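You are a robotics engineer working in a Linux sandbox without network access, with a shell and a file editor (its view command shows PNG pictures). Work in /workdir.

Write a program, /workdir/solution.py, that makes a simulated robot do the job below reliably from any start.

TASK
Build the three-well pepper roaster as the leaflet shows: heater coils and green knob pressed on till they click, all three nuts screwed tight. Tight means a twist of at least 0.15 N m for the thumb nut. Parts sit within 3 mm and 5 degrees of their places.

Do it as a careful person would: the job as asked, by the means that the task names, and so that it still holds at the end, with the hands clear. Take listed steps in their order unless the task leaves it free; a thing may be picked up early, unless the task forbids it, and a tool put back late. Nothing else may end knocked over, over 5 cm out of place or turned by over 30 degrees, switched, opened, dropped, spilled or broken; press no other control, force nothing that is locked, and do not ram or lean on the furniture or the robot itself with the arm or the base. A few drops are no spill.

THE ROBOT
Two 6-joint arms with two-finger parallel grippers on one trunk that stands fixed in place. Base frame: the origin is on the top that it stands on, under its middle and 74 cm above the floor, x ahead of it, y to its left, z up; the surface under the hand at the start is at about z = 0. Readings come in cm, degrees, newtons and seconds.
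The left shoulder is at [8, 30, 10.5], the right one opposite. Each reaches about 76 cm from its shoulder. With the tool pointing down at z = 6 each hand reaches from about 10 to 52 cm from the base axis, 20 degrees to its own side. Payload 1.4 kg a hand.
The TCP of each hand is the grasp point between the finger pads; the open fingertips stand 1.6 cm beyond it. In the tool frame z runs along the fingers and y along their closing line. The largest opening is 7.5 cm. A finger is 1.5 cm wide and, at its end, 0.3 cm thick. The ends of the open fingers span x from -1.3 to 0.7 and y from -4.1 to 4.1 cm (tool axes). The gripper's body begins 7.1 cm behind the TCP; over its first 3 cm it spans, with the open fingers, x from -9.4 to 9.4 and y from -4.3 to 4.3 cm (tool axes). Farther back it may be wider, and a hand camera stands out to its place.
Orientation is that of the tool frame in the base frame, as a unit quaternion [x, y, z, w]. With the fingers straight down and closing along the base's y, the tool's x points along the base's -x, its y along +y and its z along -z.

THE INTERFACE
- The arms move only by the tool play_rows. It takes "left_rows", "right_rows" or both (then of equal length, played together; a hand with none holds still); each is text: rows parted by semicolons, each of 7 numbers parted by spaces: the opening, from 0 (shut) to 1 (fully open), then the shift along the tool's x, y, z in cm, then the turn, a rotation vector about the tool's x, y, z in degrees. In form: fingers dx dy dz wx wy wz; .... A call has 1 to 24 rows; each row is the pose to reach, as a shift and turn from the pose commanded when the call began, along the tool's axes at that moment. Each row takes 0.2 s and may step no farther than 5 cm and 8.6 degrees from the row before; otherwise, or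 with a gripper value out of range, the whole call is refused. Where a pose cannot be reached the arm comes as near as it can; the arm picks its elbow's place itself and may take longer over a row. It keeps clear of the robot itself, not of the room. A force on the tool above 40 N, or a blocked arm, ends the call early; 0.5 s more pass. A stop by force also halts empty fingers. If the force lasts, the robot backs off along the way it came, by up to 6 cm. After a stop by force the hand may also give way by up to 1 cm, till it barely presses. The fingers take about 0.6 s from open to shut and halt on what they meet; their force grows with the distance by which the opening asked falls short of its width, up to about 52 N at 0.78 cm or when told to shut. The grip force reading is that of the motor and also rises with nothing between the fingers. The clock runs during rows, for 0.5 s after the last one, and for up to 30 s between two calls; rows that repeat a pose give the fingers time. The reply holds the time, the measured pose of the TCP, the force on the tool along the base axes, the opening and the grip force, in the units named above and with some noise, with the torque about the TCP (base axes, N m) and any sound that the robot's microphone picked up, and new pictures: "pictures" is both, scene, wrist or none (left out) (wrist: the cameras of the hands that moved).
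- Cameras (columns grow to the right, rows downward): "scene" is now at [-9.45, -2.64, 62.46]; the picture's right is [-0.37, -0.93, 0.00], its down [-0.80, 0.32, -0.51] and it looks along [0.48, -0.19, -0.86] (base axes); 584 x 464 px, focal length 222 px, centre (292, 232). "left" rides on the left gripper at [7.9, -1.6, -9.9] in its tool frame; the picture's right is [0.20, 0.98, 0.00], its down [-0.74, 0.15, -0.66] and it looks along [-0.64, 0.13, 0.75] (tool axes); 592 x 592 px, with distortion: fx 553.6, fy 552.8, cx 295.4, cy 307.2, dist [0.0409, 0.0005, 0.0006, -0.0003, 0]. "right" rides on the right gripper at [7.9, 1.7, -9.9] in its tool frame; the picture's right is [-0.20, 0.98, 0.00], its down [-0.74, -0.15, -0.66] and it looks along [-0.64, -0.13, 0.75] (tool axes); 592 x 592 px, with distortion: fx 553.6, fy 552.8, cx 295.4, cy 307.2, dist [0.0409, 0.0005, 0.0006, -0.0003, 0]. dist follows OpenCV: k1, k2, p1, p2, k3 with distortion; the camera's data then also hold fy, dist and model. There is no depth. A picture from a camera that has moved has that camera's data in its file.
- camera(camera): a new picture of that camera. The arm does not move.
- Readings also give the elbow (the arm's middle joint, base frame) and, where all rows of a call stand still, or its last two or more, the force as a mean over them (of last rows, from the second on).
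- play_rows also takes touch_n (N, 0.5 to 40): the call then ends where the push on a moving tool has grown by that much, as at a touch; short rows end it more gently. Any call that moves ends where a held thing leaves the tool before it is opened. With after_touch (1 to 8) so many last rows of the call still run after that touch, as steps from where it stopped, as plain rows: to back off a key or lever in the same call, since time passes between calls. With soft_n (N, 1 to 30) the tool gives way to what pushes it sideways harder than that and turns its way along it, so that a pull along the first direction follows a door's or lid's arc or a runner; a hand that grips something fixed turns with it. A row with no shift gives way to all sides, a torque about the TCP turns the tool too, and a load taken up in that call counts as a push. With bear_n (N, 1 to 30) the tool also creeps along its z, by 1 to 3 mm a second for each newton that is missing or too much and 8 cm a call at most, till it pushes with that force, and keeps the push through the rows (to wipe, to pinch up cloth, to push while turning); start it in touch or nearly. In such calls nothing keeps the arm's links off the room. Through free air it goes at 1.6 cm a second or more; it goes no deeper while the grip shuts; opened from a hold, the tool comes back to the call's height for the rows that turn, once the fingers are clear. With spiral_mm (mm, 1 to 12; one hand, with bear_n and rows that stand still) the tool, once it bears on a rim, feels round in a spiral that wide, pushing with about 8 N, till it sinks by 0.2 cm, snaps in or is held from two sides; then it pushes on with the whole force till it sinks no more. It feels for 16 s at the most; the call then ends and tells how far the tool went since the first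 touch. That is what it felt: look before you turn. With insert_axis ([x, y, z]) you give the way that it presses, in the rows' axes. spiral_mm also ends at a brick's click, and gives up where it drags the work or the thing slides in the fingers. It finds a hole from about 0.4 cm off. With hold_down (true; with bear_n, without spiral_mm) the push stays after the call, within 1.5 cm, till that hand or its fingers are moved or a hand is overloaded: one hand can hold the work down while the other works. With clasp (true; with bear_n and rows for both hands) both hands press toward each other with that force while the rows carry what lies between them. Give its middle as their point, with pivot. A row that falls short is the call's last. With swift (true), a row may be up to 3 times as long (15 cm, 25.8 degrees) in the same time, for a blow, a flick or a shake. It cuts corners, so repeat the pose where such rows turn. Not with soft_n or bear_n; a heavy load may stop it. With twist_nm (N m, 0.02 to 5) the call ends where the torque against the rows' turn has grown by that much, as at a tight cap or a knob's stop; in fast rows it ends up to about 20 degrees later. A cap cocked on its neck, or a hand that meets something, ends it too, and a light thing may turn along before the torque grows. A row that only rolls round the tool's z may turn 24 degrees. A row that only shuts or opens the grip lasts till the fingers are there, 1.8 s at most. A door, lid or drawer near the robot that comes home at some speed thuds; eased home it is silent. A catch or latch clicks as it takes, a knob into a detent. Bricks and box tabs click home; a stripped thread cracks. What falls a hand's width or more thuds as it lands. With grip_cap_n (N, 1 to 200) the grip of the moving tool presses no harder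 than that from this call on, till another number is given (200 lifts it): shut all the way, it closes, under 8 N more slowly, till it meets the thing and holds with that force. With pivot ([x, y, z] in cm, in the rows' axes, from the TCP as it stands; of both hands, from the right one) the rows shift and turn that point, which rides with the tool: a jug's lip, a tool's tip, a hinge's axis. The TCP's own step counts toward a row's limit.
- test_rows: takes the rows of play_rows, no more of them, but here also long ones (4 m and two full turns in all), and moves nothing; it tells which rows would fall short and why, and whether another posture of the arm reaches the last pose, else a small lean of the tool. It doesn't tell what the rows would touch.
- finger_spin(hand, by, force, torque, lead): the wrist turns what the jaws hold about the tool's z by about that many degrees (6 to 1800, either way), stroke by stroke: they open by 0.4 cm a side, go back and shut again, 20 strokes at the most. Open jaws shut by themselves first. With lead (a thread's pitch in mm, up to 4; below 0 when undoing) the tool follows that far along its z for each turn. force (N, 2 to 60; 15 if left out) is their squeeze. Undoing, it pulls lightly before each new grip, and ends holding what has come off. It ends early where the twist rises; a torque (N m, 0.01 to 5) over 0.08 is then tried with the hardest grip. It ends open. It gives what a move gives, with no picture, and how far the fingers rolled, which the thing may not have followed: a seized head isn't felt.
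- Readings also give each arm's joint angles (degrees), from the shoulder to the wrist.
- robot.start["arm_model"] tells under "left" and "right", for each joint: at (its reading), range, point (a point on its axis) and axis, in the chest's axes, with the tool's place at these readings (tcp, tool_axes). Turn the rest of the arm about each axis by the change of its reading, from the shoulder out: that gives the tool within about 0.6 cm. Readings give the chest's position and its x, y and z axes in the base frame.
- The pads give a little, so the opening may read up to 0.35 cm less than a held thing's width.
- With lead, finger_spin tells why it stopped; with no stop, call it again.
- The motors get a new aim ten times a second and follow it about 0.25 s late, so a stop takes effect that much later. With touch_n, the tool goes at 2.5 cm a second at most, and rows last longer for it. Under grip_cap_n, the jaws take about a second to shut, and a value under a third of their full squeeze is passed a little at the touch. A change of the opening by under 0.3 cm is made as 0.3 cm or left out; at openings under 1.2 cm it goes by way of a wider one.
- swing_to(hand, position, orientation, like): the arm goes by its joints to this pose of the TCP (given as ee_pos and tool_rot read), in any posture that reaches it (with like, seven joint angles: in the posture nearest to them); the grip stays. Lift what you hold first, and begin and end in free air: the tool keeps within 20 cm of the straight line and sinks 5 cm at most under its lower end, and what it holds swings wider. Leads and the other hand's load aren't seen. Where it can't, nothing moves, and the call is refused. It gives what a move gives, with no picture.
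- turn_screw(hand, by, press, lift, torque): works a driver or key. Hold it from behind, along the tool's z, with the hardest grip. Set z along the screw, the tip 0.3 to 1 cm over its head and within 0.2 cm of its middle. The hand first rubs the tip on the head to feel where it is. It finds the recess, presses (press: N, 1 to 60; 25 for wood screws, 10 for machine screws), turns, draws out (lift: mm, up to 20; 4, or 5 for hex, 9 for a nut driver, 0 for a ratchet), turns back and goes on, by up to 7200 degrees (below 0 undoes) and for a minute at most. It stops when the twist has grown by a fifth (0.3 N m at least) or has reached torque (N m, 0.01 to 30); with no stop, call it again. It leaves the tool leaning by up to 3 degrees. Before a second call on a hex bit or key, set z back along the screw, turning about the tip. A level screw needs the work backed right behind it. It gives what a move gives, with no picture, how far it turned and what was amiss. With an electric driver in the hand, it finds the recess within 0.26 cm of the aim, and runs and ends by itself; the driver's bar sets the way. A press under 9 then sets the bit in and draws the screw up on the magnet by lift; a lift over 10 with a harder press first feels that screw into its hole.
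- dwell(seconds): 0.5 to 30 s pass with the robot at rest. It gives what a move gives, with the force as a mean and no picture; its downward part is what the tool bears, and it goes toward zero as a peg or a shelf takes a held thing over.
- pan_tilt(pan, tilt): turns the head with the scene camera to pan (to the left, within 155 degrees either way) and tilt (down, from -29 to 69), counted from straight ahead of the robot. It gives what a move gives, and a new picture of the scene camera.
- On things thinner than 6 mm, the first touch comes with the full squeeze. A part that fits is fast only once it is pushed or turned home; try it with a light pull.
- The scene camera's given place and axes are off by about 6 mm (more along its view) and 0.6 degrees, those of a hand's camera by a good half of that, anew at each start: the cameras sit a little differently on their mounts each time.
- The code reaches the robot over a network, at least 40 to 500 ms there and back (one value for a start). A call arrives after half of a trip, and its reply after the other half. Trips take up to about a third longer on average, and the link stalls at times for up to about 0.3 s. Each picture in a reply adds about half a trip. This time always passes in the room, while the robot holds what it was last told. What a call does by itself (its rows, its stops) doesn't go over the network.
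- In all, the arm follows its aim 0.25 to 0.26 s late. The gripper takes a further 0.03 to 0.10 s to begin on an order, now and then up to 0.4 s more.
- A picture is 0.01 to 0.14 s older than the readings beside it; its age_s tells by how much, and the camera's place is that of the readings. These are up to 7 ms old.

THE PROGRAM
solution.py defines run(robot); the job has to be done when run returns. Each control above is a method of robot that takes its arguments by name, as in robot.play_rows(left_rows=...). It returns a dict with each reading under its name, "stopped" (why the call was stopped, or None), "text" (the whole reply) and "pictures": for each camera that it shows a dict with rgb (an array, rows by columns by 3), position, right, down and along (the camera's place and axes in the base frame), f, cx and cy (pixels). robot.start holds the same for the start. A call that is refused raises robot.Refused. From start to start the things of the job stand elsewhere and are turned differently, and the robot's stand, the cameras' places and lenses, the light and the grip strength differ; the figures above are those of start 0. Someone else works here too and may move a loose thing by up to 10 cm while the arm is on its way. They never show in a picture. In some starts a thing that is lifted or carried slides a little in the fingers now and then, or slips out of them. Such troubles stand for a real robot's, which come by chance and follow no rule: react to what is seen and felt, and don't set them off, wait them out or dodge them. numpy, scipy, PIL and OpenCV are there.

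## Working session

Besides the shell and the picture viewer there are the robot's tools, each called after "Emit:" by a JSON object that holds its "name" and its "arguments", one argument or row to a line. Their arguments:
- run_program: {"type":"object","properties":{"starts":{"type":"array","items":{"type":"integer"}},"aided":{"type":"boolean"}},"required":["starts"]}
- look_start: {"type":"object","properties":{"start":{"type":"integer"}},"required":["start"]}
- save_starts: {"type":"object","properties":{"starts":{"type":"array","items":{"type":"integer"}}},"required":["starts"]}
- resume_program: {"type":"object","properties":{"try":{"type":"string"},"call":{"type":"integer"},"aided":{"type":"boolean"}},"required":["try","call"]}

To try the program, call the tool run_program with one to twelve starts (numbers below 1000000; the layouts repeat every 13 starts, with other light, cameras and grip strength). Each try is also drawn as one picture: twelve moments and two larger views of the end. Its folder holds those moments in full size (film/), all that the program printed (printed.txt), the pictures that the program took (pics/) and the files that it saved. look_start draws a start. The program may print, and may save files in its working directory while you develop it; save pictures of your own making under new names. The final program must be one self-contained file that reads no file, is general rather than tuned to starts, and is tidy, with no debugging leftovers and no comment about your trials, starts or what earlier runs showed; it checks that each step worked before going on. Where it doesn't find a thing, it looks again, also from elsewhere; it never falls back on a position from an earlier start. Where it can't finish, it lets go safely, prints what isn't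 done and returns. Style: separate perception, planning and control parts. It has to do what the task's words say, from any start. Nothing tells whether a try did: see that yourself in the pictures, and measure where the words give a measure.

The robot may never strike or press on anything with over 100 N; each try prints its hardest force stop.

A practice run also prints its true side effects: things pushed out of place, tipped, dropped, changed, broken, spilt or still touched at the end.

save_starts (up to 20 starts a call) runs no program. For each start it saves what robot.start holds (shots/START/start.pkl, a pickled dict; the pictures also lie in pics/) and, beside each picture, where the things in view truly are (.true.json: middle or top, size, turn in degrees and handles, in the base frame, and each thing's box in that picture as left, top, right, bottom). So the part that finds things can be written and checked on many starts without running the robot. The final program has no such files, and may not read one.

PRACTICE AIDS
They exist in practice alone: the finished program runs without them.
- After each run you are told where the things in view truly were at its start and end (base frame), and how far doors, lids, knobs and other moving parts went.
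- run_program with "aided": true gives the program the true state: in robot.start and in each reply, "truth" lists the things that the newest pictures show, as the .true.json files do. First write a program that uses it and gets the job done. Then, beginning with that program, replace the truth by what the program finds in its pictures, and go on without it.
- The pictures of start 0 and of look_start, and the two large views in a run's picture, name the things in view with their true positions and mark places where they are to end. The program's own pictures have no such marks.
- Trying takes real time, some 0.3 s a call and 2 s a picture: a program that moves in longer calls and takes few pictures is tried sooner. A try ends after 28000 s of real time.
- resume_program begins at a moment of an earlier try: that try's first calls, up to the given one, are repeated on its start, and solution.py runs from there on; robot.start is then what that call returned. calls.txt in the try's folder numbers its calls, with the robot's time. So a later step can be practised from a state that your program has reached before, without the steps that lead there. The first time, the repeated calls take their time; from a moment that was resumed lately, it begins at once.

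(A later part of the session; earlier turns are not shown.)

```bash
cd /workdir/dev; cat p0_head.py p1_shapes.py p2_robot.py
```

```text
"""Assembles the three-well pepper roaster with two arms.

Layout: geometry helpers, the parts' shapes, perception, planning, control, the job.
Lengths are in cm, angles in degrees, poses are 4 x 4 matrices in the robot's base frame.
"""
from itertools import chain, islice, permutations, product, takewhile, tee

import cv2
import numpy as np
from scipy import ndimage
from scipy.linalg import block_diag
from scipy.spatial import ConvexHull
from scipy.spatial.distance import cdist
from scipy.spatial.transform import Rotation

# ======================================================================================
# Geometry helpers
# ======================================================================================
UP, ORIGIN = np.array([0.0, 0.0, 1.0]), np.zeros(3)


def turn(vector):
    """Rotation matrix of a rotation vector in degrees."""
    return cv2.Rodrigues(np.radians(np.asarray(vector, float)))[0]


def turn_vector(matrix):
    return Rotation.from_matrix(matrix).as_rotvec(degrees=True)


def about_x(angle):
    c, s = np.cos(np.radians(angle)), np.sin(np.radians(angle))
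    return np.array([[1, 0, 0], [0, c, -s], [0, s, c]])


def about_y(angle):
    c, s = np.cos(np.radians(angle)), np.sin(np.radians(angle))
    return np.array([[c, 0, s], [0, 1, 0], [-s, 0, c]])


def about_z(angle):
    c, s = np.cos(np.radians(angle)), np.sin(np.radians(angle))
    return np.array([[c, -s, 0], [s, c, 0], [0, 0, 1]])


def pose(position=(0, 0, 0), rotation=None):
    result = np.eye(4)
    result[:3, 3] = position
    if rotation is not None:
        result[:3, :3] = rotation
    return result


def inverse(frame):
    return pose(-frame[:3, :3].T @ frame[:3, 3], frame[:3, :3].T)


def carry(frame, points):
    return np.asarray(points, float) @ frame[:3, :3].T + frame[:3, 3]


def shifted(frame, shift):
    return pose(frame[:3, 3] + shift, frame[:3, :3])


def twist_motion(twist, pivot):
    """Rigid motion of a twist (shift, rotation vector) taken about a pivot."""
    rotation = turn(twist[3:])
    return pose(pivot + twist[:3] - rotation @ pivot, rotation)


def motion_twist(motion, pivot):
    return np.r_[carry(motion, pivot) - pivot, turn_vector(motion[:3, :3])]


def frame_twists(frame, pivot):
    """Matrix that takes a twist in a frame's own axes to a twist about the pivot in the outer axes."""
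    rotation = frame[:3, :3]
    lever = np.radians(np.cross(rotation.T, pivot - frame[:3, 3])).T
    return np.block([[rotation, lever], [np.zeros((3, 3)), rotation]])


def spread_of(shift, angle):
    """Square root of a pose's covariance from its standard deviations along and about the axes."""
    return np.diag(np.maximum(np.r_[np.broadcast_to(shift, 3), np.broadcast_to(angle, 3)], 1e-3))


def unit(vector):
    vector = np.asarray(vector, float)
    return vector / np.maximum(np.linalg.norm(vector, axis=-1, keepdims=True), 1e-9)


def direction(angle):
    return np.array([np.cos(np.radians(angle)), np.sin(np.radians(angle)), 0.0])


def bearing(vector):
    return float(np.degrees(np.arctan2(vector[1], vector[0])))


def wrapped(angle, period=360.0):
    return (angle + period / 2) % period - period / 2


def lean(frame):
    """Angle between a frame's z axis and the vertical."""
    return float(np.degrees(np.arccos(np.clip(frame[2, 2], -1, 1))))


def aligning(source, target):
    """Smallest rotation that takes one direction into another."""
    axis = np.cross(source, target)
    return turn(unit(axis) * np.degrees(np.arctan2(np.linalg.norm(axis), np.dot(source, target))))


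def flat_distance(a, b):
    return float(np.hypot(a[0] - b[0], a[1] - b[1]))


# ======================================================================================
# The parts: each is a stack of upright cylinders with holes, its origin under its middle
# ======================================================================================
(UNKNOWN, MAT, BLACK, PLINTH, BRASS, STEEL, CLAY, CLAY_INSIDE, COIL_RIM, COIL_SIDE, COIL_INSIDE,
 ENAMEL, ENAMEL_RIM, PLATE_FACE, RED, GREEN, BRASS_SIDE, SHADE, LID_FACE, CLAY_END, SOCKET) = range(21)
LOOKS = np.array([(0, 0, 0), (88, 112, 134), (38, 38, 40), (150, 143, 132), (113, 83, 31), (130, 130, 130),
                  (135, 76, 48), (80, 43, 28), (165, 161, 152), (85, 84, 80), (105, 101, 94),
                  (130, 125, 104), (185, 179, 152), (125, 122, 116), (120, 42, 36), (45, 89, 51), (62, 54, 22),
                  (50, 48, 46), (125, 120, 116), (104, 59, 40), (18, 36, 18)], float)
SHINY = np.isin(np.arange(len(LOOKS)), (UNKNOWN, STEEL))
MAT_REACH = 56.0


class Solid:
    """An upright cylinder. `looks` are the materials of its faces, its side and its holes' walls.

    `lying` are its looks with the light from above on its side, and
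    `rough` is how far flutes, threads or chamfers take its edges from the plain shape.
    """

    def __init__(self, radius, foot, top, looks, at=(0.0, 0.0), bore=None, holes=(), outlined=True, rough=0.02, lying=None):
        self.x, self.y, self.rough = at[0], at[1], rough
        self.radius, self.foot, self.top, self.outlined = radius, foot, top, outlined
        self.looks = (looks,) * 3 if np.isscalar(looks) else looks
        self.lying = lying or self.looks
        self.holes = list(holes) + ([(self.x, self.y, bore)] if bore else [])


class Body:
    def __init__(self, solids, frame):
        self.solids, self.frame = solids, frame
        self.radius = max(np.hypot(solid.x, solid.y) + solid.radius for solid in solids)
        self.height = max(solid.top for solid in solids)

    @property
    def place(self):
        return self.frame[:3, 3]

    @property
    def middle(self):
        return carry(self.frame, UP * self.height / 2)

    @property
    def upended(self):
        """Its pose with its two ends changed about."""
        return self.frame @ pose(self.height * UP, about_y(180))

    @property
    def levels(self):
        """The heights of its lowest and its highest point."""
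        upright, aslant = self.frame[2, 2], np.hypot(*self.frame[:2, 2])
        levels = [self.place[2] + upright * height + sign * aslant * solid.radius
                  for solid in self.solids for height in (solid.foot, solid.top) for sign in (-1, 1)]
        return min(levels), max(levels)


FLOOR, LEDGE, ROD_TOP = 3.2, 2.4, 15.6
RINGS = [4.6 * direction(angle) for angle in (0, 120, 240)]
RODS = [7.0 * direction(angle) for angle in (60, 180, 300)]
SHAFT = 11.5 * direction(180)
SHAPES = {
    "base": [Solid(9.35, 1.0, LEDGE, BLACK), Solid(9.35, 0.0, 1.0, BLACK, outlined=False),
             Solid(8.6, LEDGE, 2.93, PLINTH), Solid(8.4, 2.93, FLOOR, PLINTH),
             Solid(2.3, 0.0, 2.2, BLACK, at=SHAFT, outlined=False),
             Solid(0.28, 2.2, 3.17, (COIL_RIM, BLACK, BLACK), at=SHAFT)]
    + [Solid(3.84, FLOOR, 3.85, BRASS, at=ring, bore=3.58) for ring in RINGS]
    + [Solid(0.286, FLOOR, ROD_TOP, STEEL, at=rod) for rod in RODS],
    "shell": [Solid(9.0, 0.0, 11.2, (ENAMEL_RIM, ENAMEL, ENAMEL), bore=8.74)]
    + [Solid(9.01, stripe, stripe + 0.49, RED, bore=8.95) for stripe in (1.4, 9.32)],
    "plate": [Solid(9.31, 0.02, 0.58, (PLATE_FACE, SHADE, SHADE),
                    holes=[(*ring[:2], 3.1) for ring in RINGS] + [(*rod[:2], 0.38) for rod in RODS]),
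              Solid(0.79, 0.58, 2.8, BLACK)],
    "well": [Solid(2.985, 0.35, 11.17, (CLAY, CLAY, CLAY_INSIDE), bore=2.53, rough=0.035, lying=(CLAY_END, CLAY, CLAY_INSIDE)),
             Solid(2.7, 0.1, 1.0, CLAY_INSIDE, outlined=False, lying=(CLAY_END,) * 3),
             Solid(2.55, 0.0, 0.4, CLAY, outlined=False, lying=(CLAY_END,) * 3)],
    "coil": [Solid(3.5, 6.67, 7.4, COIL_RIM, bore=3.19), Solid(3.47, 1.6, 6.67, COIL_SIDE, bore=3.25, rough=0.05),
             Solid(3.49, 0.25, 1.6, COIL_RIM, bore=3.25),
             Solid(3.3, 0.0, 7.0, (COIL_RIM, COIL_INSIDE, COIL_INSIDE), bore=3.1, outlined=False)],
    "lid": [Solid(3.05, 0.8, 1.1, (LID_FACE, STEEL, STEEL), lying=(STEEL,) * 3), Solid(0.88, 1.53, 3.06, RED, rough=0.03),
            Solid(0.75, 3.06, 3.22, RED, rough=0.03), Solid(1.0, 1.1, 1.53, LID_FACE, outlined=False),
            Solid(2.3, 0.0, 0.8, (LID_FACE, SHADE, SHADE), outlined=False, lying=(LID_FACE, STEEL, STEEL))],
    "nut": [Solid(1.1, 0.04, 1.38, (BRASS, BRASS_SIDE, SHADE), bore=0.37, rough=0.055, lying=(BRASS_SIDE, BRASS, SHADE))],
    "knob": [Solid(1.245, 0.9, 1.645, GREEN), Solid(1.31, 0.04, 0.9, GREEN, rough=0.08),
             Solid(0.33, 0.03, 0.9, SOCKET, outlined=False)],
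}
COUNTS = {"base": 1, "shell": 1, "plate": 1, "coil": 3, "well": 3, "lid": 3, "nut": 3, "knob": 1}
PRESSED = ("coil", "knob")
PERIOD = {"base": 360, "plate": 120}
WEIGHT = {"shell": 2.0, "plate": 1.0, "well": 1.0, "coil": 1.0, "lid": 0.2, "nut": 0.2, "knob": 0.1}
# The tilts at which a part can be seen to rest after a fall. A nut looks the same either way up.
FALLEN = {"coil": (90, 180), "well": (90, 180), "nut": (90,), "lid": (138, 180), "knob": (90, 180)}
EITHER_END = ("coil", "well", "knob")


def resting(kind, tilt):
    """The pose of a part that touches the table, tilted toward +x, with its middle over the origin."""
    body = Body(SHAPES[kind], pose(rotation=about_y(tilt)))
    return shifted(body.frame, (-body.middle[0], 0.0, -body.levels[0]))


# ======================================================================================
# The robot: the arms' kinematics and their bulk
# ======================================================================================
SHOULDER = {"left": np.array([6.0, 30.0, 10.49]), "right": np.array([6.0, -30.0, 10.49])}
MIRROR, OTHER = {"left": -1.0, "right": 1.0}, {"left": "right", "right": "left"}
PARKED = {side: np.array([swing, -43.0, 98.0, 65.0, 90.0, 0.0]) for side, swing in (("left", -30.0), ("right", -55.0))}
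JOINT_LOW = np.array([-148.0, -88.0, 2.0, -88.0, 2.0, -118.0])
JOINT_HIGH = np.array([173.0, 118.0, 175.0, 88.0, 178.0, 118.0])
SHOULDER_OUT, UPPER_ARM, FOREARM, FOREARM_BEND = 2.0, 26.403, 25.221, 13.751
WRIST, HAND, TCP_OFFSET = 7.4, 16.625, 4.4
FINGERS_DOWN = np.diag([-1.0, 1.0, -1.0])


def hand_rotation(heading, pitch=0.0, roll=0.0):
    """Fingers down, leaning by `pitch` toward `heading`, then rolled about their own axis."""
    return about_z(heading) @ about_y(-pitch) @ FINGERS_DOWN @ about_z(roll)


def linkage(side, joints):
    """The tool's pose, and a point on and the axis of each joint."""
    sign = MIRROR[side]
    swing = about_z(sign * joints[0])
    across = swing[:, 1]
    shoulder = SHOULDER[side] + SHOULDER_OUT * swing[:, 0]
    elbow = shoulder + UPPER_ARM * (swing @ about_y(joints[1]))[:, 2]
    wrist = elbow + FOREARM * (swing @ about_y(joints[1] + joints[2] - FOREARM_BEND))[:, 2]
    bent = swing @ about_y(joints[1] + joints[2] + joints[3] - 180)
    hub = wrist - WRIST * bent[:, 2]
    tool = bent @ about_x(sign * (90 - joints[4])) @ FINGERS_DOWN @ about_z(sign * joints[5])
    points = np.array([SHOULDER[side], shoulder, elbow, wrist, hub, hub])
    axes = np.array([sign * UP, across, across, across, -sign * bent[:, 0], sign * tool[:, 2]])
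    return pose(hub + HAND * tool[:, 2] + TCP_OFFSET * tool[:, 0], tool), points, axes


def tool_pose(side, joints):
    return linkage(side, joints)[0]


def joints_for(side, tool):
    """Joint angles for a pose of the tool, or None where the arm is too short."""
    sign, fingers = MIRROR[side], tool[:3, 2]
    hub = tool[:3, 3] - HAND * fingers - TCP_OFFSET * tool[:3, 0] - SHOULDER[side]
    heading = bearing(hub)
    out, across = direction(heading), direction(heading + 90)
    pitch = np.arctan2(fingers @ out, -fingers[2])
    wrist = np.array([hub @ out - SHOULDER_OUT - WRIST * np.sin(pitch), hub[2] + WRIST * np.cos(pitch)])
    span = np.linalg.norm(wrist)
    elbow = (UPPER_ARM ** 2 + FOREARM ** 2 - span ** 2) / (2 * UPPER_ARM * FOREARM)
    if abs(elbow) > 1:
        return None
    inner = np.arccos(np.clip((UPPER_ARM ** 2 + span ** 2 - FOREARM ** 2) / (2 * UPPER_ARM * span), -1, 1))
    second = np.degrees(np.arctan2(wrist[0], wrist[1]) - inner)
    third = 180 - np.degrees(np.arccos(elbow)) + FOREARM_BEND
    aside = np.degrees(np.arcsin(np.clip(fingers @ across, -1, 1)))
    rest = (about_z(heading) @ about_y(-np.degrees(pitch)) @ about_x(aside) @ FINGERS_DOWN).T @ tool[:3, :3]
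    return np.array([sign * heading, second, third, 180 - np.degrees(pitch) - second - third,
                     90 - sign * aside, sign * bearing(rest[:, 0])])


def joint_room(joints):
    """Degrees to the nearest joint limit. Those of a nearly straight elbow are worth less."""
    if joints is None:
        return -90.0
    return float(min((joints - JOINT_LOW).min(), (JOINT_HIGH - joints).min(), (joints[2] - 20) / 3))


def joint_twists(side, joints, pivot):
    """Twist about the pivot for one degree of each joint, as columns."""
    _, points, axes = linkage(side, joints)
    return np.vstack([np.radians(np.cross(axes, pivot - points)).T, axes.T])


def weight_torques(side, joints):
    """What the arm's own weight puts on each joint, in N m."""
    tool, points, axes = linkage(side, joints)
    masses = [(1.5, (points[1] + points[2]) / 2, 2), (1.0, (points[2] + points[3]) / 2, 3), (0.5, points[3], 3),
              (0.4, points[4], 4), (0.9, carry(tool, (-3, 0, -11)), 6)]
    torques = np.zeros(6)
    for mass, middle, borne in masses:
        lever = middle - points[:borne]
        torques[:borne] += 0.0981 * mass * (lever[:, 0] * axes[:borne, 1] - lever[:, 1] * axes[:borne, 0])
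    return torques


STIFFNESS = np.radians([80.0, 80.0, 80.0, 10.0, 10.0, 10.0])
FRICTION = np.array([0.33, 0.7, 0.85, 0.9, 0.8, 0.7])


def bearing_down(side, joints, force, point):
    """How far the joints' commands have to lead them for the tool to bear down at a point with a force."""
    return -force * np.degrees(joint_twists(side, joints, point)[2]) / 100 / STIFFNESS


WIDEST, TIP = 7.5, 1.6
# A finger's cross sections in the tool frame: z, front x, back x, inner and outer y beyond half the gap.
FINGER = np.array([(1.6, 0.6, -0.54, -0.06, 0.19), (0.6, 0.58, -1.7, 0.0, 0.42), (-0.6, 0.53, -2.71, 0.06, 0.62),
                   (-2.6, 0.54, -4.48, 0.19, 1.41), (-4.8, 0.6, -9.0, 0.31, 2.27), (-6.3, 0.6, -9.9, 0.38, 2.83)])
HOUSING = np.array([(-6.35, 0.9, -10.0, -4.0, 4.0), (-8.5, 0.9, -10.0, -4.0, 4.0)])
CAMERA_CASE = np.array([(0.0, 2.0, -2.0, -2.0, 2.0), (-2.6, 2.0, -2.0, -2.0, 2.0)])
CAMERA_MOUNT = {"left": pose((7.89, -1.66, -9.93), turn((-34.41, -27.98, 74.76))),
                "right": pose((7.89, 1.66, -9.93), turn((-29.49, -36.2, 96.85)))}
POLE = (np.array([-1.0, 0.0, 3.0]), np.array([-12.0, 0.0, 60.0]), 4.0)
FEET = ([Body([Solid(4.8, 0, 4.0, UNKNOWN)], pose(POLE[0] * (1, 1, 0)))]
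        + [Body([Solid(4.6, 0, 13.5, UNKNOWN)] + [Solid(4.0, 0, 0.8, UNKNOWN, at=(0, y)) for y in (-6.5, 6.5)],
                pose(shoulder * (1, 1, 0))) for shoulder in SHOULDER.values()])


def corners(sections):
    """The four corners of each cross section, as (section, corner, xyz)."""
    return sections[:, [[1, 3, 0], [2, 3, 0], [2, 4, 0], [1, 4, 0]]]


def finger_blocks(gap):
    one = corners(FINGER) + (0, gap / 2, 0)
    return [one, one * (1, -1, 1)]


def hand_blocks(side, gap):
    return finger_blocks(gap) + [corners(HOUSING), carry(CAMERA_MOUNT[side], corners(CAMERA_CASE))]


def arm_capsules(side, joints):
    """The links behind the gripper, each as two ends and a radius."""
    tool, points, axes = linkage(side, joints)
    _, shoulder, elbow, wrist, hub, _ = points
    outward = -axes[4] * MIRROR[side]
    knee = elbow + 0.238 * np.cross(wrist - elbow, axes[2]) + 0.056 * (wrist - elbow)
    return [(shoulder, elbow, 4.2), (elbow, knee, 5.4), (knee, wrist, 4.0), (wrist, wrist + 6 * outward, 3.6),
            (hub + 4 * outward, hub + 8 * outward, 3.4), (hub, carry(tool, (-TCP_OFFSET, 0, -10.5)), 3.3),
            (carry(tool, (-1, 0, -12)), carry(tool @ CAMERA_MOUNT[side], (0, 0, -3)), 1.6)]


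# The robot keeps these points of a right hand out of these capsules on its body, each two ends and a radius.
GUARDED_HAND = np.array([(x, sign * y, z) for sign in (-1, 1) for x, y, z in
                         ((-7.7, 5.1, -6.7), (-5.2, 4.9, -5.5), (-2.7, 4.6, -4.2), (-0.2, 4.4, -3.0), (-0.4, 5.2, -6.6),
                          (-8.1, 2.4, -8.0), (-0.9, 1.8, -0.1))] + [(8.2, 2.0, -12.5)])
GUARDED_BODY = ([(2.3, 0, 3.7, -23, 0, 60, 4.3), (-0.7, -3.5, 4.5, -0.7, 3.5, 4.5, 4.0)]
                + [(6, y, 0, 6, y, 8.2, 4.6) for y in (-30, 30)]
                + [(7.1, y - 7.8, z, 7.1, y + 7.8, z, 4.0) for y in (-30, 30) for z in (2.0, 4.9)])


def guard_gap(side, joints):
    """How far a commanded posture is from those that the robot refuses, lest it meet itself."""
    tool, points, axes = linkage(side, joints)
    places = np.vstack([carry(tool, GUARDED_HAND * (1, MIRROR[side], 1)), points[4] - 8.6 * MIRROR[side] * axes[4]])[:, None]
    body = np.vstack([GUARDED_BODY, np.r_[points[1], points[2], 6.0]])
    starts, spans = body[:, :3], body[:, 3:6] - body[:, :3]
    shares = np.clip(((places - starts) * spans).sum(-1) / (spans ** 2).sum(-1), 0, 1)
    return (np.linalg.norm(places - starts - shares[..., None] * spans, axis=-1) - body[:, 6]).min()
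```

```bash
cd /workdir/dev; cat p3_vision.py p4_fit.py
```

```text
# ======================================================================================
# Perception: cameras, and fitting the parts' outlines to the pictures
# ======================================================================================
OPPONENT = np.array([[0.25, 0.35, 0.15], [1.0, -1.0, 0.0], [0.5, 0.5, -1.0]])
BY_HUE = np.array([0.3, 1.4, 1.4])


class View:
    """One picture with its camera. `frame` has the picture's right, down and along as axes.

    `cover` holds for each pixel how far the camera sees before the robot is in the way.
    """

    def __init__(self, picture):
        axes = np.array([picture["right"], picture["down"], picture["along"]], float).T
        left, _, right = np.linalg.svd(axes)
        self.frame = pose(picture["position"], left @ right)
        self.focal = np.array([picture["f"], picture.get("fy", picture["f"])], float)
        self.centre = np.array([picture["cx"], picture["cy"]], float)
        self.bend = np.array(picture.get("dist", np.zeros(5)), float)
        self.rgb = np.asarray(picture["rgb"], np.float32)
        self.cover = np.full(self.rgb.shape[:2], np.inf, np.float32)
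        self.camera = self.colour = None

    def mat_gain(self):
        """The gains that give the blue mat its usual colour, or None with too little of it in view."""
        red, green, blue = self.rgb[::3, ::3].reshape(-1, 3).T
        mat = (blue > 1.25 * red) & (green > 1.08 * red) & (blue > 1.05 * green) & (blue > 70)
        if mat.mean() < 0.08:
            return None
        mat &= blue >= np.median(blue[mat])
        return LOOKS[MAT] / [np.median(channel[mat]) for channel in (red, green, blue)]

    def balance(self, gain):
        self.rgb = self.rgb * np.asarray(gain, np.float32)
        self.colour = cv2.GaussianBlur(self.rgb, (0, 0), 0.7) @ OPPONENT.T.astype(np.float32)

    @property
    def eye(self):
        return self.frame[:3, 3]

    def depth(self, points):
        return (np.asarray(points, float) - self.eye) @ self.frame[:3, 2]

    def project(self, points):
        local = (np.asarray(points, float) - self.eye) @ self.frame[:3, :3]
        flat = local[..., :2] / np.maximum(local[..., 2:], 0.5)
        square = np.minimum((flat ** 2).sum(-1, keepdims=True), 2.0)
        return flat * (1 + self.bend[0] * square + self.bend[1] * square ** 2) * self.focal + self.centre

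    def rays(self, pixels):
        bent = (np.asarray(pixels, float) - self.centre) / self.focal
        flat = bent
        for _ in range(3):
            square = (flat ** 2).sum(-1, keepdims=True)
            flat = bent / (1 + self.bend[0] * square + self.bend[1] * square ** 2)
        return unit(np.concatenate([flat, np.ones_like(flat[..., :1])], -1)) @ self.frame[:3, :3].T

    @property
    def hidden(self):
        return self.cover < np.inf

    def sight(self, pixels, border=4):
        """How far the camera sees at these pixels: not at all outside the picture."""
        rows, columns = self.cover.shape
        inside = ((pixels > border) & (pixels < np.array([columns, rows]) - 1 - border)).all(-1)
        index = np.where(inside[..., None], np.round(pixels), 0).astype(int)
        return np.where(inside, self.cover[index[..., 1], index[..., 0]], 0.0)

    def covers(self, body):
        """Whether a fair share of a body lies in the picture."""
        middle = body.middle
        margin = 0.6 * max(body.radius, body.height / 2) * self.focal / max(self.depth(middle), 1)
        return self.depth(middle) > 2 and (np.abs(self.project(middle) - self.centre) < self.centre + margin).all()

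    def silhouette(self, blocks=(), capsules=()):
        """The pixels that these blocks (rows of cross sections) and capsules cover."""
        mask = np.zeros(self.cover.shape, np.uint8)
        for block in blocks:
            for piece in zip(block, block[1:]):
                piece = np.vstack(piece)
                if self.depth(piece).min() > 1:
                    cv2.fillConvexPoly(mask, cv2.convexHull(np.int32(16 * self.project(piece))), 1, shift=4)
        for start, end, radius in capsules:
            middles = np.linspace(start, end, 2 + int(3 * np.linalg.norm(end - start) / radius))
            for middle, depth in zip(middles, self.depth(middles)):
                if depth > radius:
                    size = self.focal[0] * radius * np.linalg.norm(middle - self.eye) / depth ** 2
                    cv2.circle(mask, tuple(int(v) for v in self.project(middle)), int(size), 1, -1)
        return mask

    def distances(self, blocks):
        """For each pixel, the distance to the nearest of these blocks."""
        result = np.full(self.cover.shape, np.inf, np.float32)
        for block in blocks:
            for piece in zip(block, block[1:]):
                rows, columns = np.nonzero(self.silhouette([piece]))
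                planes = ConvexHull(np.vstack(piece)).equations
                along = self.rays(np.c_[columns, rows]) @ planes[:, :3].T
                ahead = -(planes[:, :3] @ self.eye + planes[:, 3]) / np.minimum(along, -1e-6)
                farthest = np.linalg.norm(np.vstack(piece) - self.eye, axis=1).max()
                enter = np.clip(np.where(along < 0, ahead, 0).max(1, initial=0), 0, farthest)
                result[rows, columns] = np.minimum(result[rows, columns], enter)
        return result

    def sample(self, image, pixels):
        pixels = pixels.astype(np.float32)
        return cv2.remap(image, pixels[..., 0], pixels[..., 1], cv2.INTER_LINEAR, borderMode=cv2.BORDER_REPLICATE)


def _inside_cylinder(origin, rays, x, y, radius):
    """Where rays enter and leave an endless upright cylinder."""
    ox, oy = origin[0] - x, origin[1] - y
    a = rays[:, 0] ** 2 + rays[:, 1] ** 2 + 1e-12
    b = ox * rays[:, 0] + oy * rays[:, 1]
    square = b * b - a * (ox * ox + oy * oy - radius * radius)
    root = np.sqrt(np.maximum(square, 0))
    return np.where(square > 0, (-b - root) / a, np.inf), np.where(square > 0, (-b + root) / a, -np.inf)


def cast(eye, rays, bodies):
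    """Distance and material of what each ray meets first."""
    distance = np.where(rays[:, 2] < -1e-3, -eye[2] / np.minimum(rays[:, 2], -1e-3), 1e3)
    ground = eye + rays * distance[:, None]
    material = np.where((rays[:, 2] < -1e-3) & (ground[:, 0] < MAT_REACH), MAT, UNKNOWN)
    distance = distance + 3.0
    for body in bodies:
        origin = carry(inverse(body.frame), eye)
        local = rays @ body.frame[:3, :3]
        slope = np.where(np.abs(local[:, 2]) < 1e-9, 1e-9, local[:, 2])
        for solid in body.solids:
            looks = solid.looks if abs(body.frame[2, 2]) > 0.85 else solid.lying
            enter, leave = _inside_cylinder(origin, local, solid.x, solid.y, solid.radius)
            low, high = (solid.foot - origin[2]) / slope, (solid.top - origin[2]) / slope
            face = np.minimum(low, high)
            hit, last = np.maximum(enter, face), np.minimum(leave, np.maximum(low, high))
            look = np.where(enter > face, looks[1], looks[0])
            for x, y, radius in solid.holes:
                enter, leave = _inside_cylinder(origin, local, x, y, radius)
                through = (enter < hit) & (hit < leave)
                hit, look = np.where(through, leave, hit), np.where(through, looks[2], look)
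            nearer = (hit < last) & (hit > 0) & (hit < distance)
            distance, material = np.where(nearer, hit, distance), np.where(nearer, look, material)
    return distance, material


def _outline_points(view, body, spacing):
    """Points, tangents and roughness along a body's rims and silhouettes, about `spacing` pixels apart."""
    origin = carry(inverse(body.frame), view.eye)
    points, tangents, roughness = [], [], []
    for solid in body.solids:
        if not solid.outlined:
            continue
        offset = origin - [solid.x, solid.y, (solid.foot + solid.top) / 2]
        step = spacing * max(np.linalg.norm(offset) - solid.radius / 2, 4.0) / view.focal[0]
        circles = [(solid.x, solid.y, solid.radius + 0.002)] + [(x, y, r - 0.002) for x, y, r in solid.holes]
        for x, y, radius in circles:
            angles = np.linspace(0, 2 * np.pi, max(10, int(2 * np.pi * radius / step)), endpoint=False)
            for height in (solid.foot + 0.002, solid.top + 0.002):
                points.append(np.c_[x + radius * np.cos(angles), y + radius * np.sin(angles), 0 * angles + height])
                tangents.append(np.c_[-np.sin(angles), np.cos(angles), 0 * angles])
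        away = np.hypot(offset[0], offset[1])
        if away > solid.radius * 1.05:
            count = max(1, int((solid.top - solid.foot) / step))
            heights = solid.foot + (np.arange(count) + 0.5) / count * (solid.top - solid.foot)
            for side in (-1, 1):
                angle = np.arctan2(offset[1], offset[0]) + side * np.arccos(solid.radius / away)
                foot = np.array([solid.x, solid.y]) + (solid.radius + 0.002) * np.array([np.cos(angle), np.sin(angle)])
                points.append(np.c_[np.tile(foot, (count, 1)), heights])
                tangents.append(np.tile(UP, (count, 1)))
        roughness += [solid.rough] * (sum(map(len, points)) - len(roughness))
    return carry(body.frame, np.vstack(points)), np.vstack(tangents) @ body.frame[:3, :3].T, np.array(roughness)


class Outline:
    """The edges that something should show in a view, with the change of colour across each.

    `stress` is how much brightness and the two measures of hue count.
    """

    def __init__(self, view, points, normals, contrast, unsure, roughness=0.0, stress=1.0):
        self.view, self.points, self.normals, self.unsure, self.stress = view, points, normals, unsure, stress
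        contrast = contrast * stress
        self.pixels, self.contrast = view.project(points), unit(contrast)
        self.away = np.linalg.norm(points - view.eye, axis=1)[:, None]
        self.slack = np.hypot(1.0, roughness * view.focal[0] / self.away[:, 0])
        self.expected = np.where(unsure, 30.0, np.linalg.norm(contrast, axis=1))

    def __len__(self):
        return len(self.points)

    def strength(self, change):
        """How well changes of colour (edge, position, channel) agree with the expected ones."""
        change = change * self.stress
        along = (change * self.contrast[:, None]).sum(-1)
        size = np.linalg.norm(change, axis=-1)
        agreeing = np.maximum(along, 0) ** 3 / (size ** 2 + 1e-6)
        return np.where(self.unsure[:, None], 0.6 * size, agreeing)

    def search(self, reach):
        """Offset along each normal to the best edge in the picture, and a weight for it."""
        steps = np.arange(-reach - 1.5, reach + 1.6, 0.5)
        spots = self.pixels[:, None] + steps[None, :, None] * self.normals[:, None]
        along = np.c_[self.normals[:, 1], -self.normals[:, 0]][:, None]
        colours = sum(self.view.sample(self.view.colour, spots + k * along) for k in (-1.5, 0, 1.5)) / 3
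        strength = self.strength(colours[:, 4:] - colours[:, :-4]) * (self.view.sight(spots[:, 2:-2], 1) > self.away)
        steps = steps[2:-2]
        peak = (strength[:, 1:-1] >= strength[:, :-2]) & (strength[:, 1:-1] > strength[:, 2:])
        merit = np.tanh(strength[:, 1:-1] / (0.25 * self.expected[:, None] + 5))
        best = np.argmax(peak * merit * np.exp(-0.5 * (steps[1:-1] / (0.8 * reach)) ** 2), axis=1)
        index = np.arange(len(best))
        before, at, after = (strength[index, best + k] for k in range(3))
        offset = steps[best + 1] + 0.25 * (before - after) / np.minimum(before - 2 * at + after, -1e-6)
        weight = peak[index, best] * np.clip((at - 3.0) / (0.12 * self.expected + 4), 0, 1)
        return np.where(weight > 0, offset, 0.0), weight * np.where(self.unsure, 0.5, 1.0)

    def slopes(self, pivot):
        """Pixels that each edge moves along its normal for each component of a twist about the pivot."""
        pull = np.stack([((self.view.project(self.points + 0.01 * axis) - self.pixels) * self.normals).sum(1)
                         for axis in np.eye(3)], 1) / 0.01
        return np.c_[pull, np.radians(np.cross(self.points - pivot, pull))]


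def _normals(view, points, tangents):
    along = unit(view.project(points + 0.01 * tangents) - view.project(points))
    return np.c_[-along[:, 1], along[:, 0]]


def body_outline(view, body, others, spacing, beyond=False):
    """The edges of a body that the others leave in view; with `beyond`, also those just out of sight."""
    points, tangents, roughness = _outline_points(view, body, spacing)
    pixels = view.project(points)
    away = np.linalg.norm(points - view.eye, axis=1)
    keep = (np.abs(pixels - view.centre) < view.centre + 60).all(-1) if beyond else view.sight(pixels) > away
    keep &= view.depth(points) > 2
    points, tangents, roughness, pixels, away = (found[keep] for found in (points, tangents, roughness, pixels, away))
    normals = _normals(view, points, tangents)
    rays = np.vstack([unit(points - view.eye), view.rays(pixels - 1.2 * normals), view.rays(pixels + 1.2 * normals)])
    distance, material = (found.reshape(3, -1) for found in cast(view.eye, rays, [body] + others))
    sight = view.sight(pixels)
    material = np.where((sight > away) & (sight < distance), BLACK, material)
    contrast = (LOOKS[material[2]] - LOOKS[material[1]]) @ OPPONENT.T
    unsure = SHINY[material[1]] | SHINY[material[2]]
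    keep = ((distance[0] > away - 0.06) & (material[1] != material[2])
            & (unsure | (np.linalg.norm(contrast, axis=1) > 14)))
    stress = BY_HUE if GREEN in body.solids[0].looks else 1.0
    return Outline(view, points[keep], normals[keep], contrast[keep], unsure[keep], roughness[keep], stress)


def finger_outline(view, blocks, spacing):
    """The silhouette of the dark fingers' ends."""
    edges = [(block[level, k], block[level + 1, k]) for block in blocks for level in range(3) for k in range(4)]
    edges += [(block[0, k], block[0, k - 1]) for block in blocks for k in range(4)]
    counts = [1 + int(40 * np.linalg.norm(end - start) / spacing) for start, end in edges]
    points = np.vstack([np.linspace(*edge, count + 2)[1:-1] for edge, count in zip(edges, counts)])
    normals = _normals(view, points, np.repeat([unit(end - start) for start, end in edges], counts, axis=0))
    mask, pixels = view.silhouette(blocks).astype(np.float32), view.project(points)
    step = (view.sample(mask, (pixels - 2.5 * normals)[None]) - view.sample(mask, (pixels + 2.5 * normals)[None]))[0]
    keep = (np.abs(step) > 0.8) & (view.sight(pixels) > 0)
    contrast = step[keep, None] * ((LOOKS[MAT] - LOOKS[BLACK]) @ OPPONENT.T * (1, 0.5, 0.5))
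    return Outline(view, points[keep], normals[keep], contrast, np.zeros(keep.sum(), bool))


EDGE_NOISE = 2.0


class Fit:
    """Result of laying an outline on a picture: the twist found, its covariance, and the share of edges seen."""

    def __init__(self, twist, spread, share=0.0, count=0.0, merit=-1e3):
        self.twist, self.spread, self.share, self.count, self.merit = twist, spread, share, count, merit


def _first_guesses(outline, pivot, root, count=3):
    """Slides the outline over the picture, the three ways in which it is least certain, and keeps the best twists."""
    if len(outline) < 8:
        return [np.zeros(6)]
    view, pick = outline.view, np.linspace(0, len(outline) - 1, min(len(outline), 200)).astype(int)
    points, pixels = outline.points[pick], outline.pixels[pick]
    flow = 100 * np.stack([view.project(carry(twist_motion(0.01 * column, pivot), points)) - pixels
                           for column in root.T], -1)
    _, sizes, ways = np.linalg.svd(flow.reshape(-1, 6) / np.sqrt(len(pick)), full_matrices=False)
    if sizes[0] < 2.5:
        return [np.zeros(6)]
    steps = [min(int(2.6 * size / 3.0), 24) if size > 2 else 0 for size in sizes[:3]]
    steps[2] = min(steps[2], max(2, 1000 // (1 + steps[0] * steps[1])))
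    axes = [np.linspace(-2.6, 2.6, 2 * count + 1) if count else np.zeros(1) for count in steps]
    grid = np.stack(np.meshgrid(*axes, indexing="ij"), -1)
    draws = grid.reshape(-1, 3) @ ways[:3]
    spots = pixels[:, None] + (flow @ draws.T).transpose(0, 2, 1)
    soft = cv2.GaussianBlur(view.colour, (0, 0), 1.6)
    step = 2.8 * outline.normals[pick][:, None]
    change = view.sample(soft, spots + step) - view.sample(soft, spots - step)
    outline.contrast, outline.unsure = outline.contrast[pick], outline.unsure[pick]
    merit = np.tanh(outline.strength(change) / (0.4 * outline.expected[pick, None] + 6)) - 0.15
    merit = merit * (view.sight(spots) > outline.away[pick]) * np.where(outline.unsure, 0.4, 1.0)[:, None]
    merit = ndimage.gaussian_filter(merit.sum(0).reshape(grid.shape[:3]), (0.6, 0.6, 0)) * np.exp(-0.03 * (grid ** 2).sum(-1))
    peaks = np.flatnonzero(merit == ndimage.maximum_filter(merit, 3))
    peaks = peaks[np.argsort(-merit.ravel()[peaks])][:count]
    return [root @ draws[k] for k in peaks if merit.ravel()[k] >= 0.6 * merit.max()] or [np.zeros(6)]


def _refine(sketch, pivot, spread, twist, reaches):
    """Gauss-Newton steps that draw the outline onto the picture's edges, against the prior."""
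    prior = np.linalg.inv(spread)
    for reach in reaches:
        outline = sketch(twist_motion(twist, pivot), 1.0 if reach < 4 else 1.4, False)
        if not len(outline):
            return Fit(twist, spread)
        offsets, weights = outline.search(reach + outline.slack.mean() - 1)
        offsets, slopes = offsets / outline.slack, outline.slopes(pivot + twist[:3]) / outline.slack[:, None]
        step = np.zeros(6)
        for scale in np.geomspace(reach, max(0.3 * reach, 0.8), 5):
            trust = weights / (1 + ((offsets - slopes @ step) / scale) ** 2) ** 2 / (EDGE_NOISE * max(scale, 1.0)) ** 2
            normal = slopes.T @ (trust[:, None] * slopes) + prior
            step = np.linalg.solve(normal, slopes.T @ (trust * offsets) - prior @ twist)
        twist = np.r_[twist[:3] + step[:3], turn_vector(turn(step[3:]) @ turn(twist[3:]))]
    due = np.where(outline.unsure, 0.5, 1.0).sum()
    seen = (weights * np.exp(-0.5 * ((offsets - slopes @ step) / 1.2) ** 2)).sum()
    return Fit(twist, np.linalg.inv(normal), seen / due, seen, seen - 0.25 * due - 0.5 * twist @ prior @ twist)


def fit_outline(sketch, pivot, spread):
    """The twist about the pivot that lays `sketch(motion, coarseness, beyond)` best on its picture."""
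    starts = _first_guesses(sketch(np.eye(4), 1.2, True), pivot, np.linalg.cholesky(spread))
    best = max((_refine(sketch, pivot, spread, start, (8, 5, 4, 3)) for start in starts), key=lambda fit: fit.merit)
    return _refine(sketch, pivot, spread, best.twist, (3, 2.5))


# ======================================================================================
# Perception: searching a picture for a part that stands anywhere on the table
# ======================================================================================
TABLE_X, TABLE_Y = (1.0, 60.0), (-85.0, 62.0)
UNSEEN, FAINT = 0.3, (UNKNOWN, STEEL, SHADE, BRASS_SIDE, SOCKET)


def table_grid(step):
    return np.stack(np.meshgrid(np.arange(*TABLE_X, step), np.arange(*TABLE_Y, step), [0.0], indexing="ij"), -1)[:, :, 0]


def _tone(rgb):
    """Two measures of hue and one of brightness."""
    logs = np.log(rgb + 10.0)
    return np.stack([logs[..., 0] - logs[..., 1], logs[..., 2] - logs[..., 1], logs[..., 1]], -1)


def likeness(tones, material):
    """How much each pixel looks like a material, from 0 to 1."""
    tone = _tone(LOOKS[material])
    tolerance = np.r_[0.09 + 0.25 * np.abs(tone[:2]), 0.5]
    return np.exp(-0.5 * (((tones - tone) / tolerance) ** 2).sum(-1)).astype(np.float32)


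def _probes(body, elevation):
    """Points on and just beside a body over the origin, with their materials, as seen from the +x side."""
    middle, axes = body.middle, about_y(-elevation)
    steps = np.linspace(-1.25, 1.25, 25) * np.hypot(body.radius, body.height / 2)
    targets = middle + (steps[:, None, None] * axes[:, 1] + steps[None, :, None] * axes[:, 2]).reshape(-1, 3)
    eye = middle + 50 * axes[:, 0]
    distance, material = cast(eye, unit(targets - eye), [body])
    on_body = (material != MAT) & (material != UNKNOWN)
    square = on_body.reshape(25, 25)
    beside = (ndimage.binary_dilation(square, iterations=2) & ~ndimage.binary_dilation(square)).ravel()
    beside |= (ndimage.binary_fill_holes(square) & ~square).ravel()
    points = np.where(on_body[:, None], eye + unit(targets - eye) * distance[:, None], targets)
    groups = [(look, points[material == look]) for look in set(material[on_body]) if look not in FAINT]
    groups = [(look, found) for look, found in groups if len(found) >= 0.04 * on_body.sum()] + [(MAT, points[beside])]
    return [(look, found[np.linspace(0, len(found) - 1, min(len(found), 30)).astype(int)]) for look, found in groups]


def yaws_of(kind, tilt):
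    """Enough yaws to try a part at, as far as they make a difference."""
    return range(0, 360, 30) if tilt % 180 else range(0, PERIOD.get(kind, 20), 20)


def likely_poses(view, kind, tilt, free, count):
    """Poses on the table at which the picture has this kind's colours, each after its score, best first."""
    body = Body(SHAPES[kind], resting(kind, tilt))
    grid = table_grid(np.clip(body.radius / 4.5, 0.3, 1.3))
    middles = grid + body.middle
    sight = unit(view.eye - middles)
    usable = (view.depth(middles) > 5) & (np.abs(view.project(middles) - view.centre) < view.centre).all(-1) & free(grid)
    elevations = np.round(np.degrees(np.arcsin(sight[..., 2])) / 12) * 12
    tones, maps = _tone(cv2.GaussianBlur(view.rgb, (0, 0), 0.8)), {}
    scores, yaws = np.zeros(usable.shape), np.zeros(usable.shape)
    for elevation in np.unique(elevations[usable]):
        cells = usable & (elevations == elevation)
        toward = unit(sight[cells] * (1, 1, 0))
        axes = np.stack([toward, np.cross(UP, toward), np.broadcast_to(UP, toward.shape)], 1)
        for yaw in yaws_of(kind, tilt):
            logs, weights, hidden = 0.0, 0.0, 0.0
            for look, points in _probes(Body(body.solids, pose(rotation=about_z(yaw)) @ body.frame), elevation):
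                if look not in maps:
                    maps[look] = np.pad(np.where(view.hidden, UNSEEN, likeness(tones, look)), 1, constant_values=UNSEEN)
                pixels = view.project(grid[cells][:, None] + points @ axes) + 1.5
                pixels = np.clip(pixels, 0, np.array(maps[look].shape[::-1]) - 1).astype(int)
                seen = maps[look][pixels[..., 1], pixels[..., 0]]
                weight = np.sqrt(len(points))
                logs, weights = logs + weight * np.log(seen.mean(1) + 0.02), weights + weight
                hidden = hidden + weight * np.isclose(seen, UNSEEN).mean(1)
            score = np.exp(logs / weights) * (hidden < 0.45 * weights)
            yaws[cells] = np.where(score > scores[cells], yaw + np.degrees(np.arctan2(toward[:, 1], toward[:, 0])),
                                   yaws[cells])
            scores[cells] = np.maximum(score, scores[cells])
    peaks = np.argwhere((scores == ndimage.maximum_filter(scores, 7)) & (scores > 0.3))
    peaks = sorted(map(tuple, peaks), key=lambda peak: -scores[peak])[:count]
    return [(scores[peak], pose(grid[peak], about_z(yaws[peak])) @ body.frame) for peak in peaks]


def _surface(view, body, others):
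    """A grid over a body: the materials that it should show (UNKNOWN where hidden), and the picture's colours."""
    steps = np.linspace(-1, 1, 61) * np.hypot(body.radius, body.height / 2)
    targets = (body.middle + steps[:, None, None] * view.frame[:3, 0] + steps[:, None] * view.frame[:3, 1]).reshape(-1, 3)
    rays, pixels = unit(targets - view.eye), view.project(targets)
    distance, material = cast(view.eye, rays, [body])
    shown = ~np.isin(material, (MAT, STEEL)) & (distance < cast(view.eye, rays, others)[0]) & (view.sight(pixels) > distance)
    soft = cv2.GaussianBlur(view.rgb, (0, 0), 0.025 * body.radius * view.focal[0] / max(view.depth(body.middle), 5))
    return np.where(shown, material, UNKNOWN), view.sample(soft, pixels[None])[0]


def in_the_open(view, body, others):
    """The share of a body that the others do not hide."""
    with_others, alone = (np.sum(_surface(view, body, bodies)[0] != UNKNOWN) for bodies in (others, []))
    return with_others / max(alone, 1)


def is_blue(colours):
    return (colours[..., 2] > 1.25 * colours[..., 0]) & (colours[..., 2] > 1.05 * colours[..., 1])


def mat_showing(view, body, others):
    """The share of a body's visible surface at which the picture shows the blue mat instead."""
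    material, colours = _surface(view, body, others)
    shown = ~np.isin(material, (UNKNOWN, SHADE))
    return is_blue(colours[shown]).mean() if shown.any() else 0.0


def shading_favours(view, rival, body, others):
    """Whether the light and dark patches in the picture agree better with a rival pose of a body, about the same middle."""
    (first, colours), (second, _) = _surface(view, rival, others), _surface(view, body, others)
    errors = np.log((colours.sum(1) + 30) / (LOOKS[[first, second]].sum(-1) + 30))
    alike, unlike = (first != UNKNOWN) & (first == second), (first != UNKNOWN) & (second != UNKNOWN) & (first != second)
    misfit = np.abs(errors[:, unlike] - np.median(errors[0, alike])).sum(1) if alike.any() else np.zeros(2)
    return misfit[0] < misfit[1]


def box_showing(view, frame):
    """How well a view bears out the dark control box of a base at this pose, from -1 to 1."""
    spots = carry(frame, [SHAFT + (x, y, 2.2) for x in (-1.2, 0, 1.0) for y in (-1.1, 1.1)])
    pixels = view.project(spots)
    tones = _tone(view.sample(view.rgb, pixels[None])[0])
    return np.mean((likeness(tones, BLACK) - likeness(tones, MAT)) * (view.sight(pixels) > 1e3))
```

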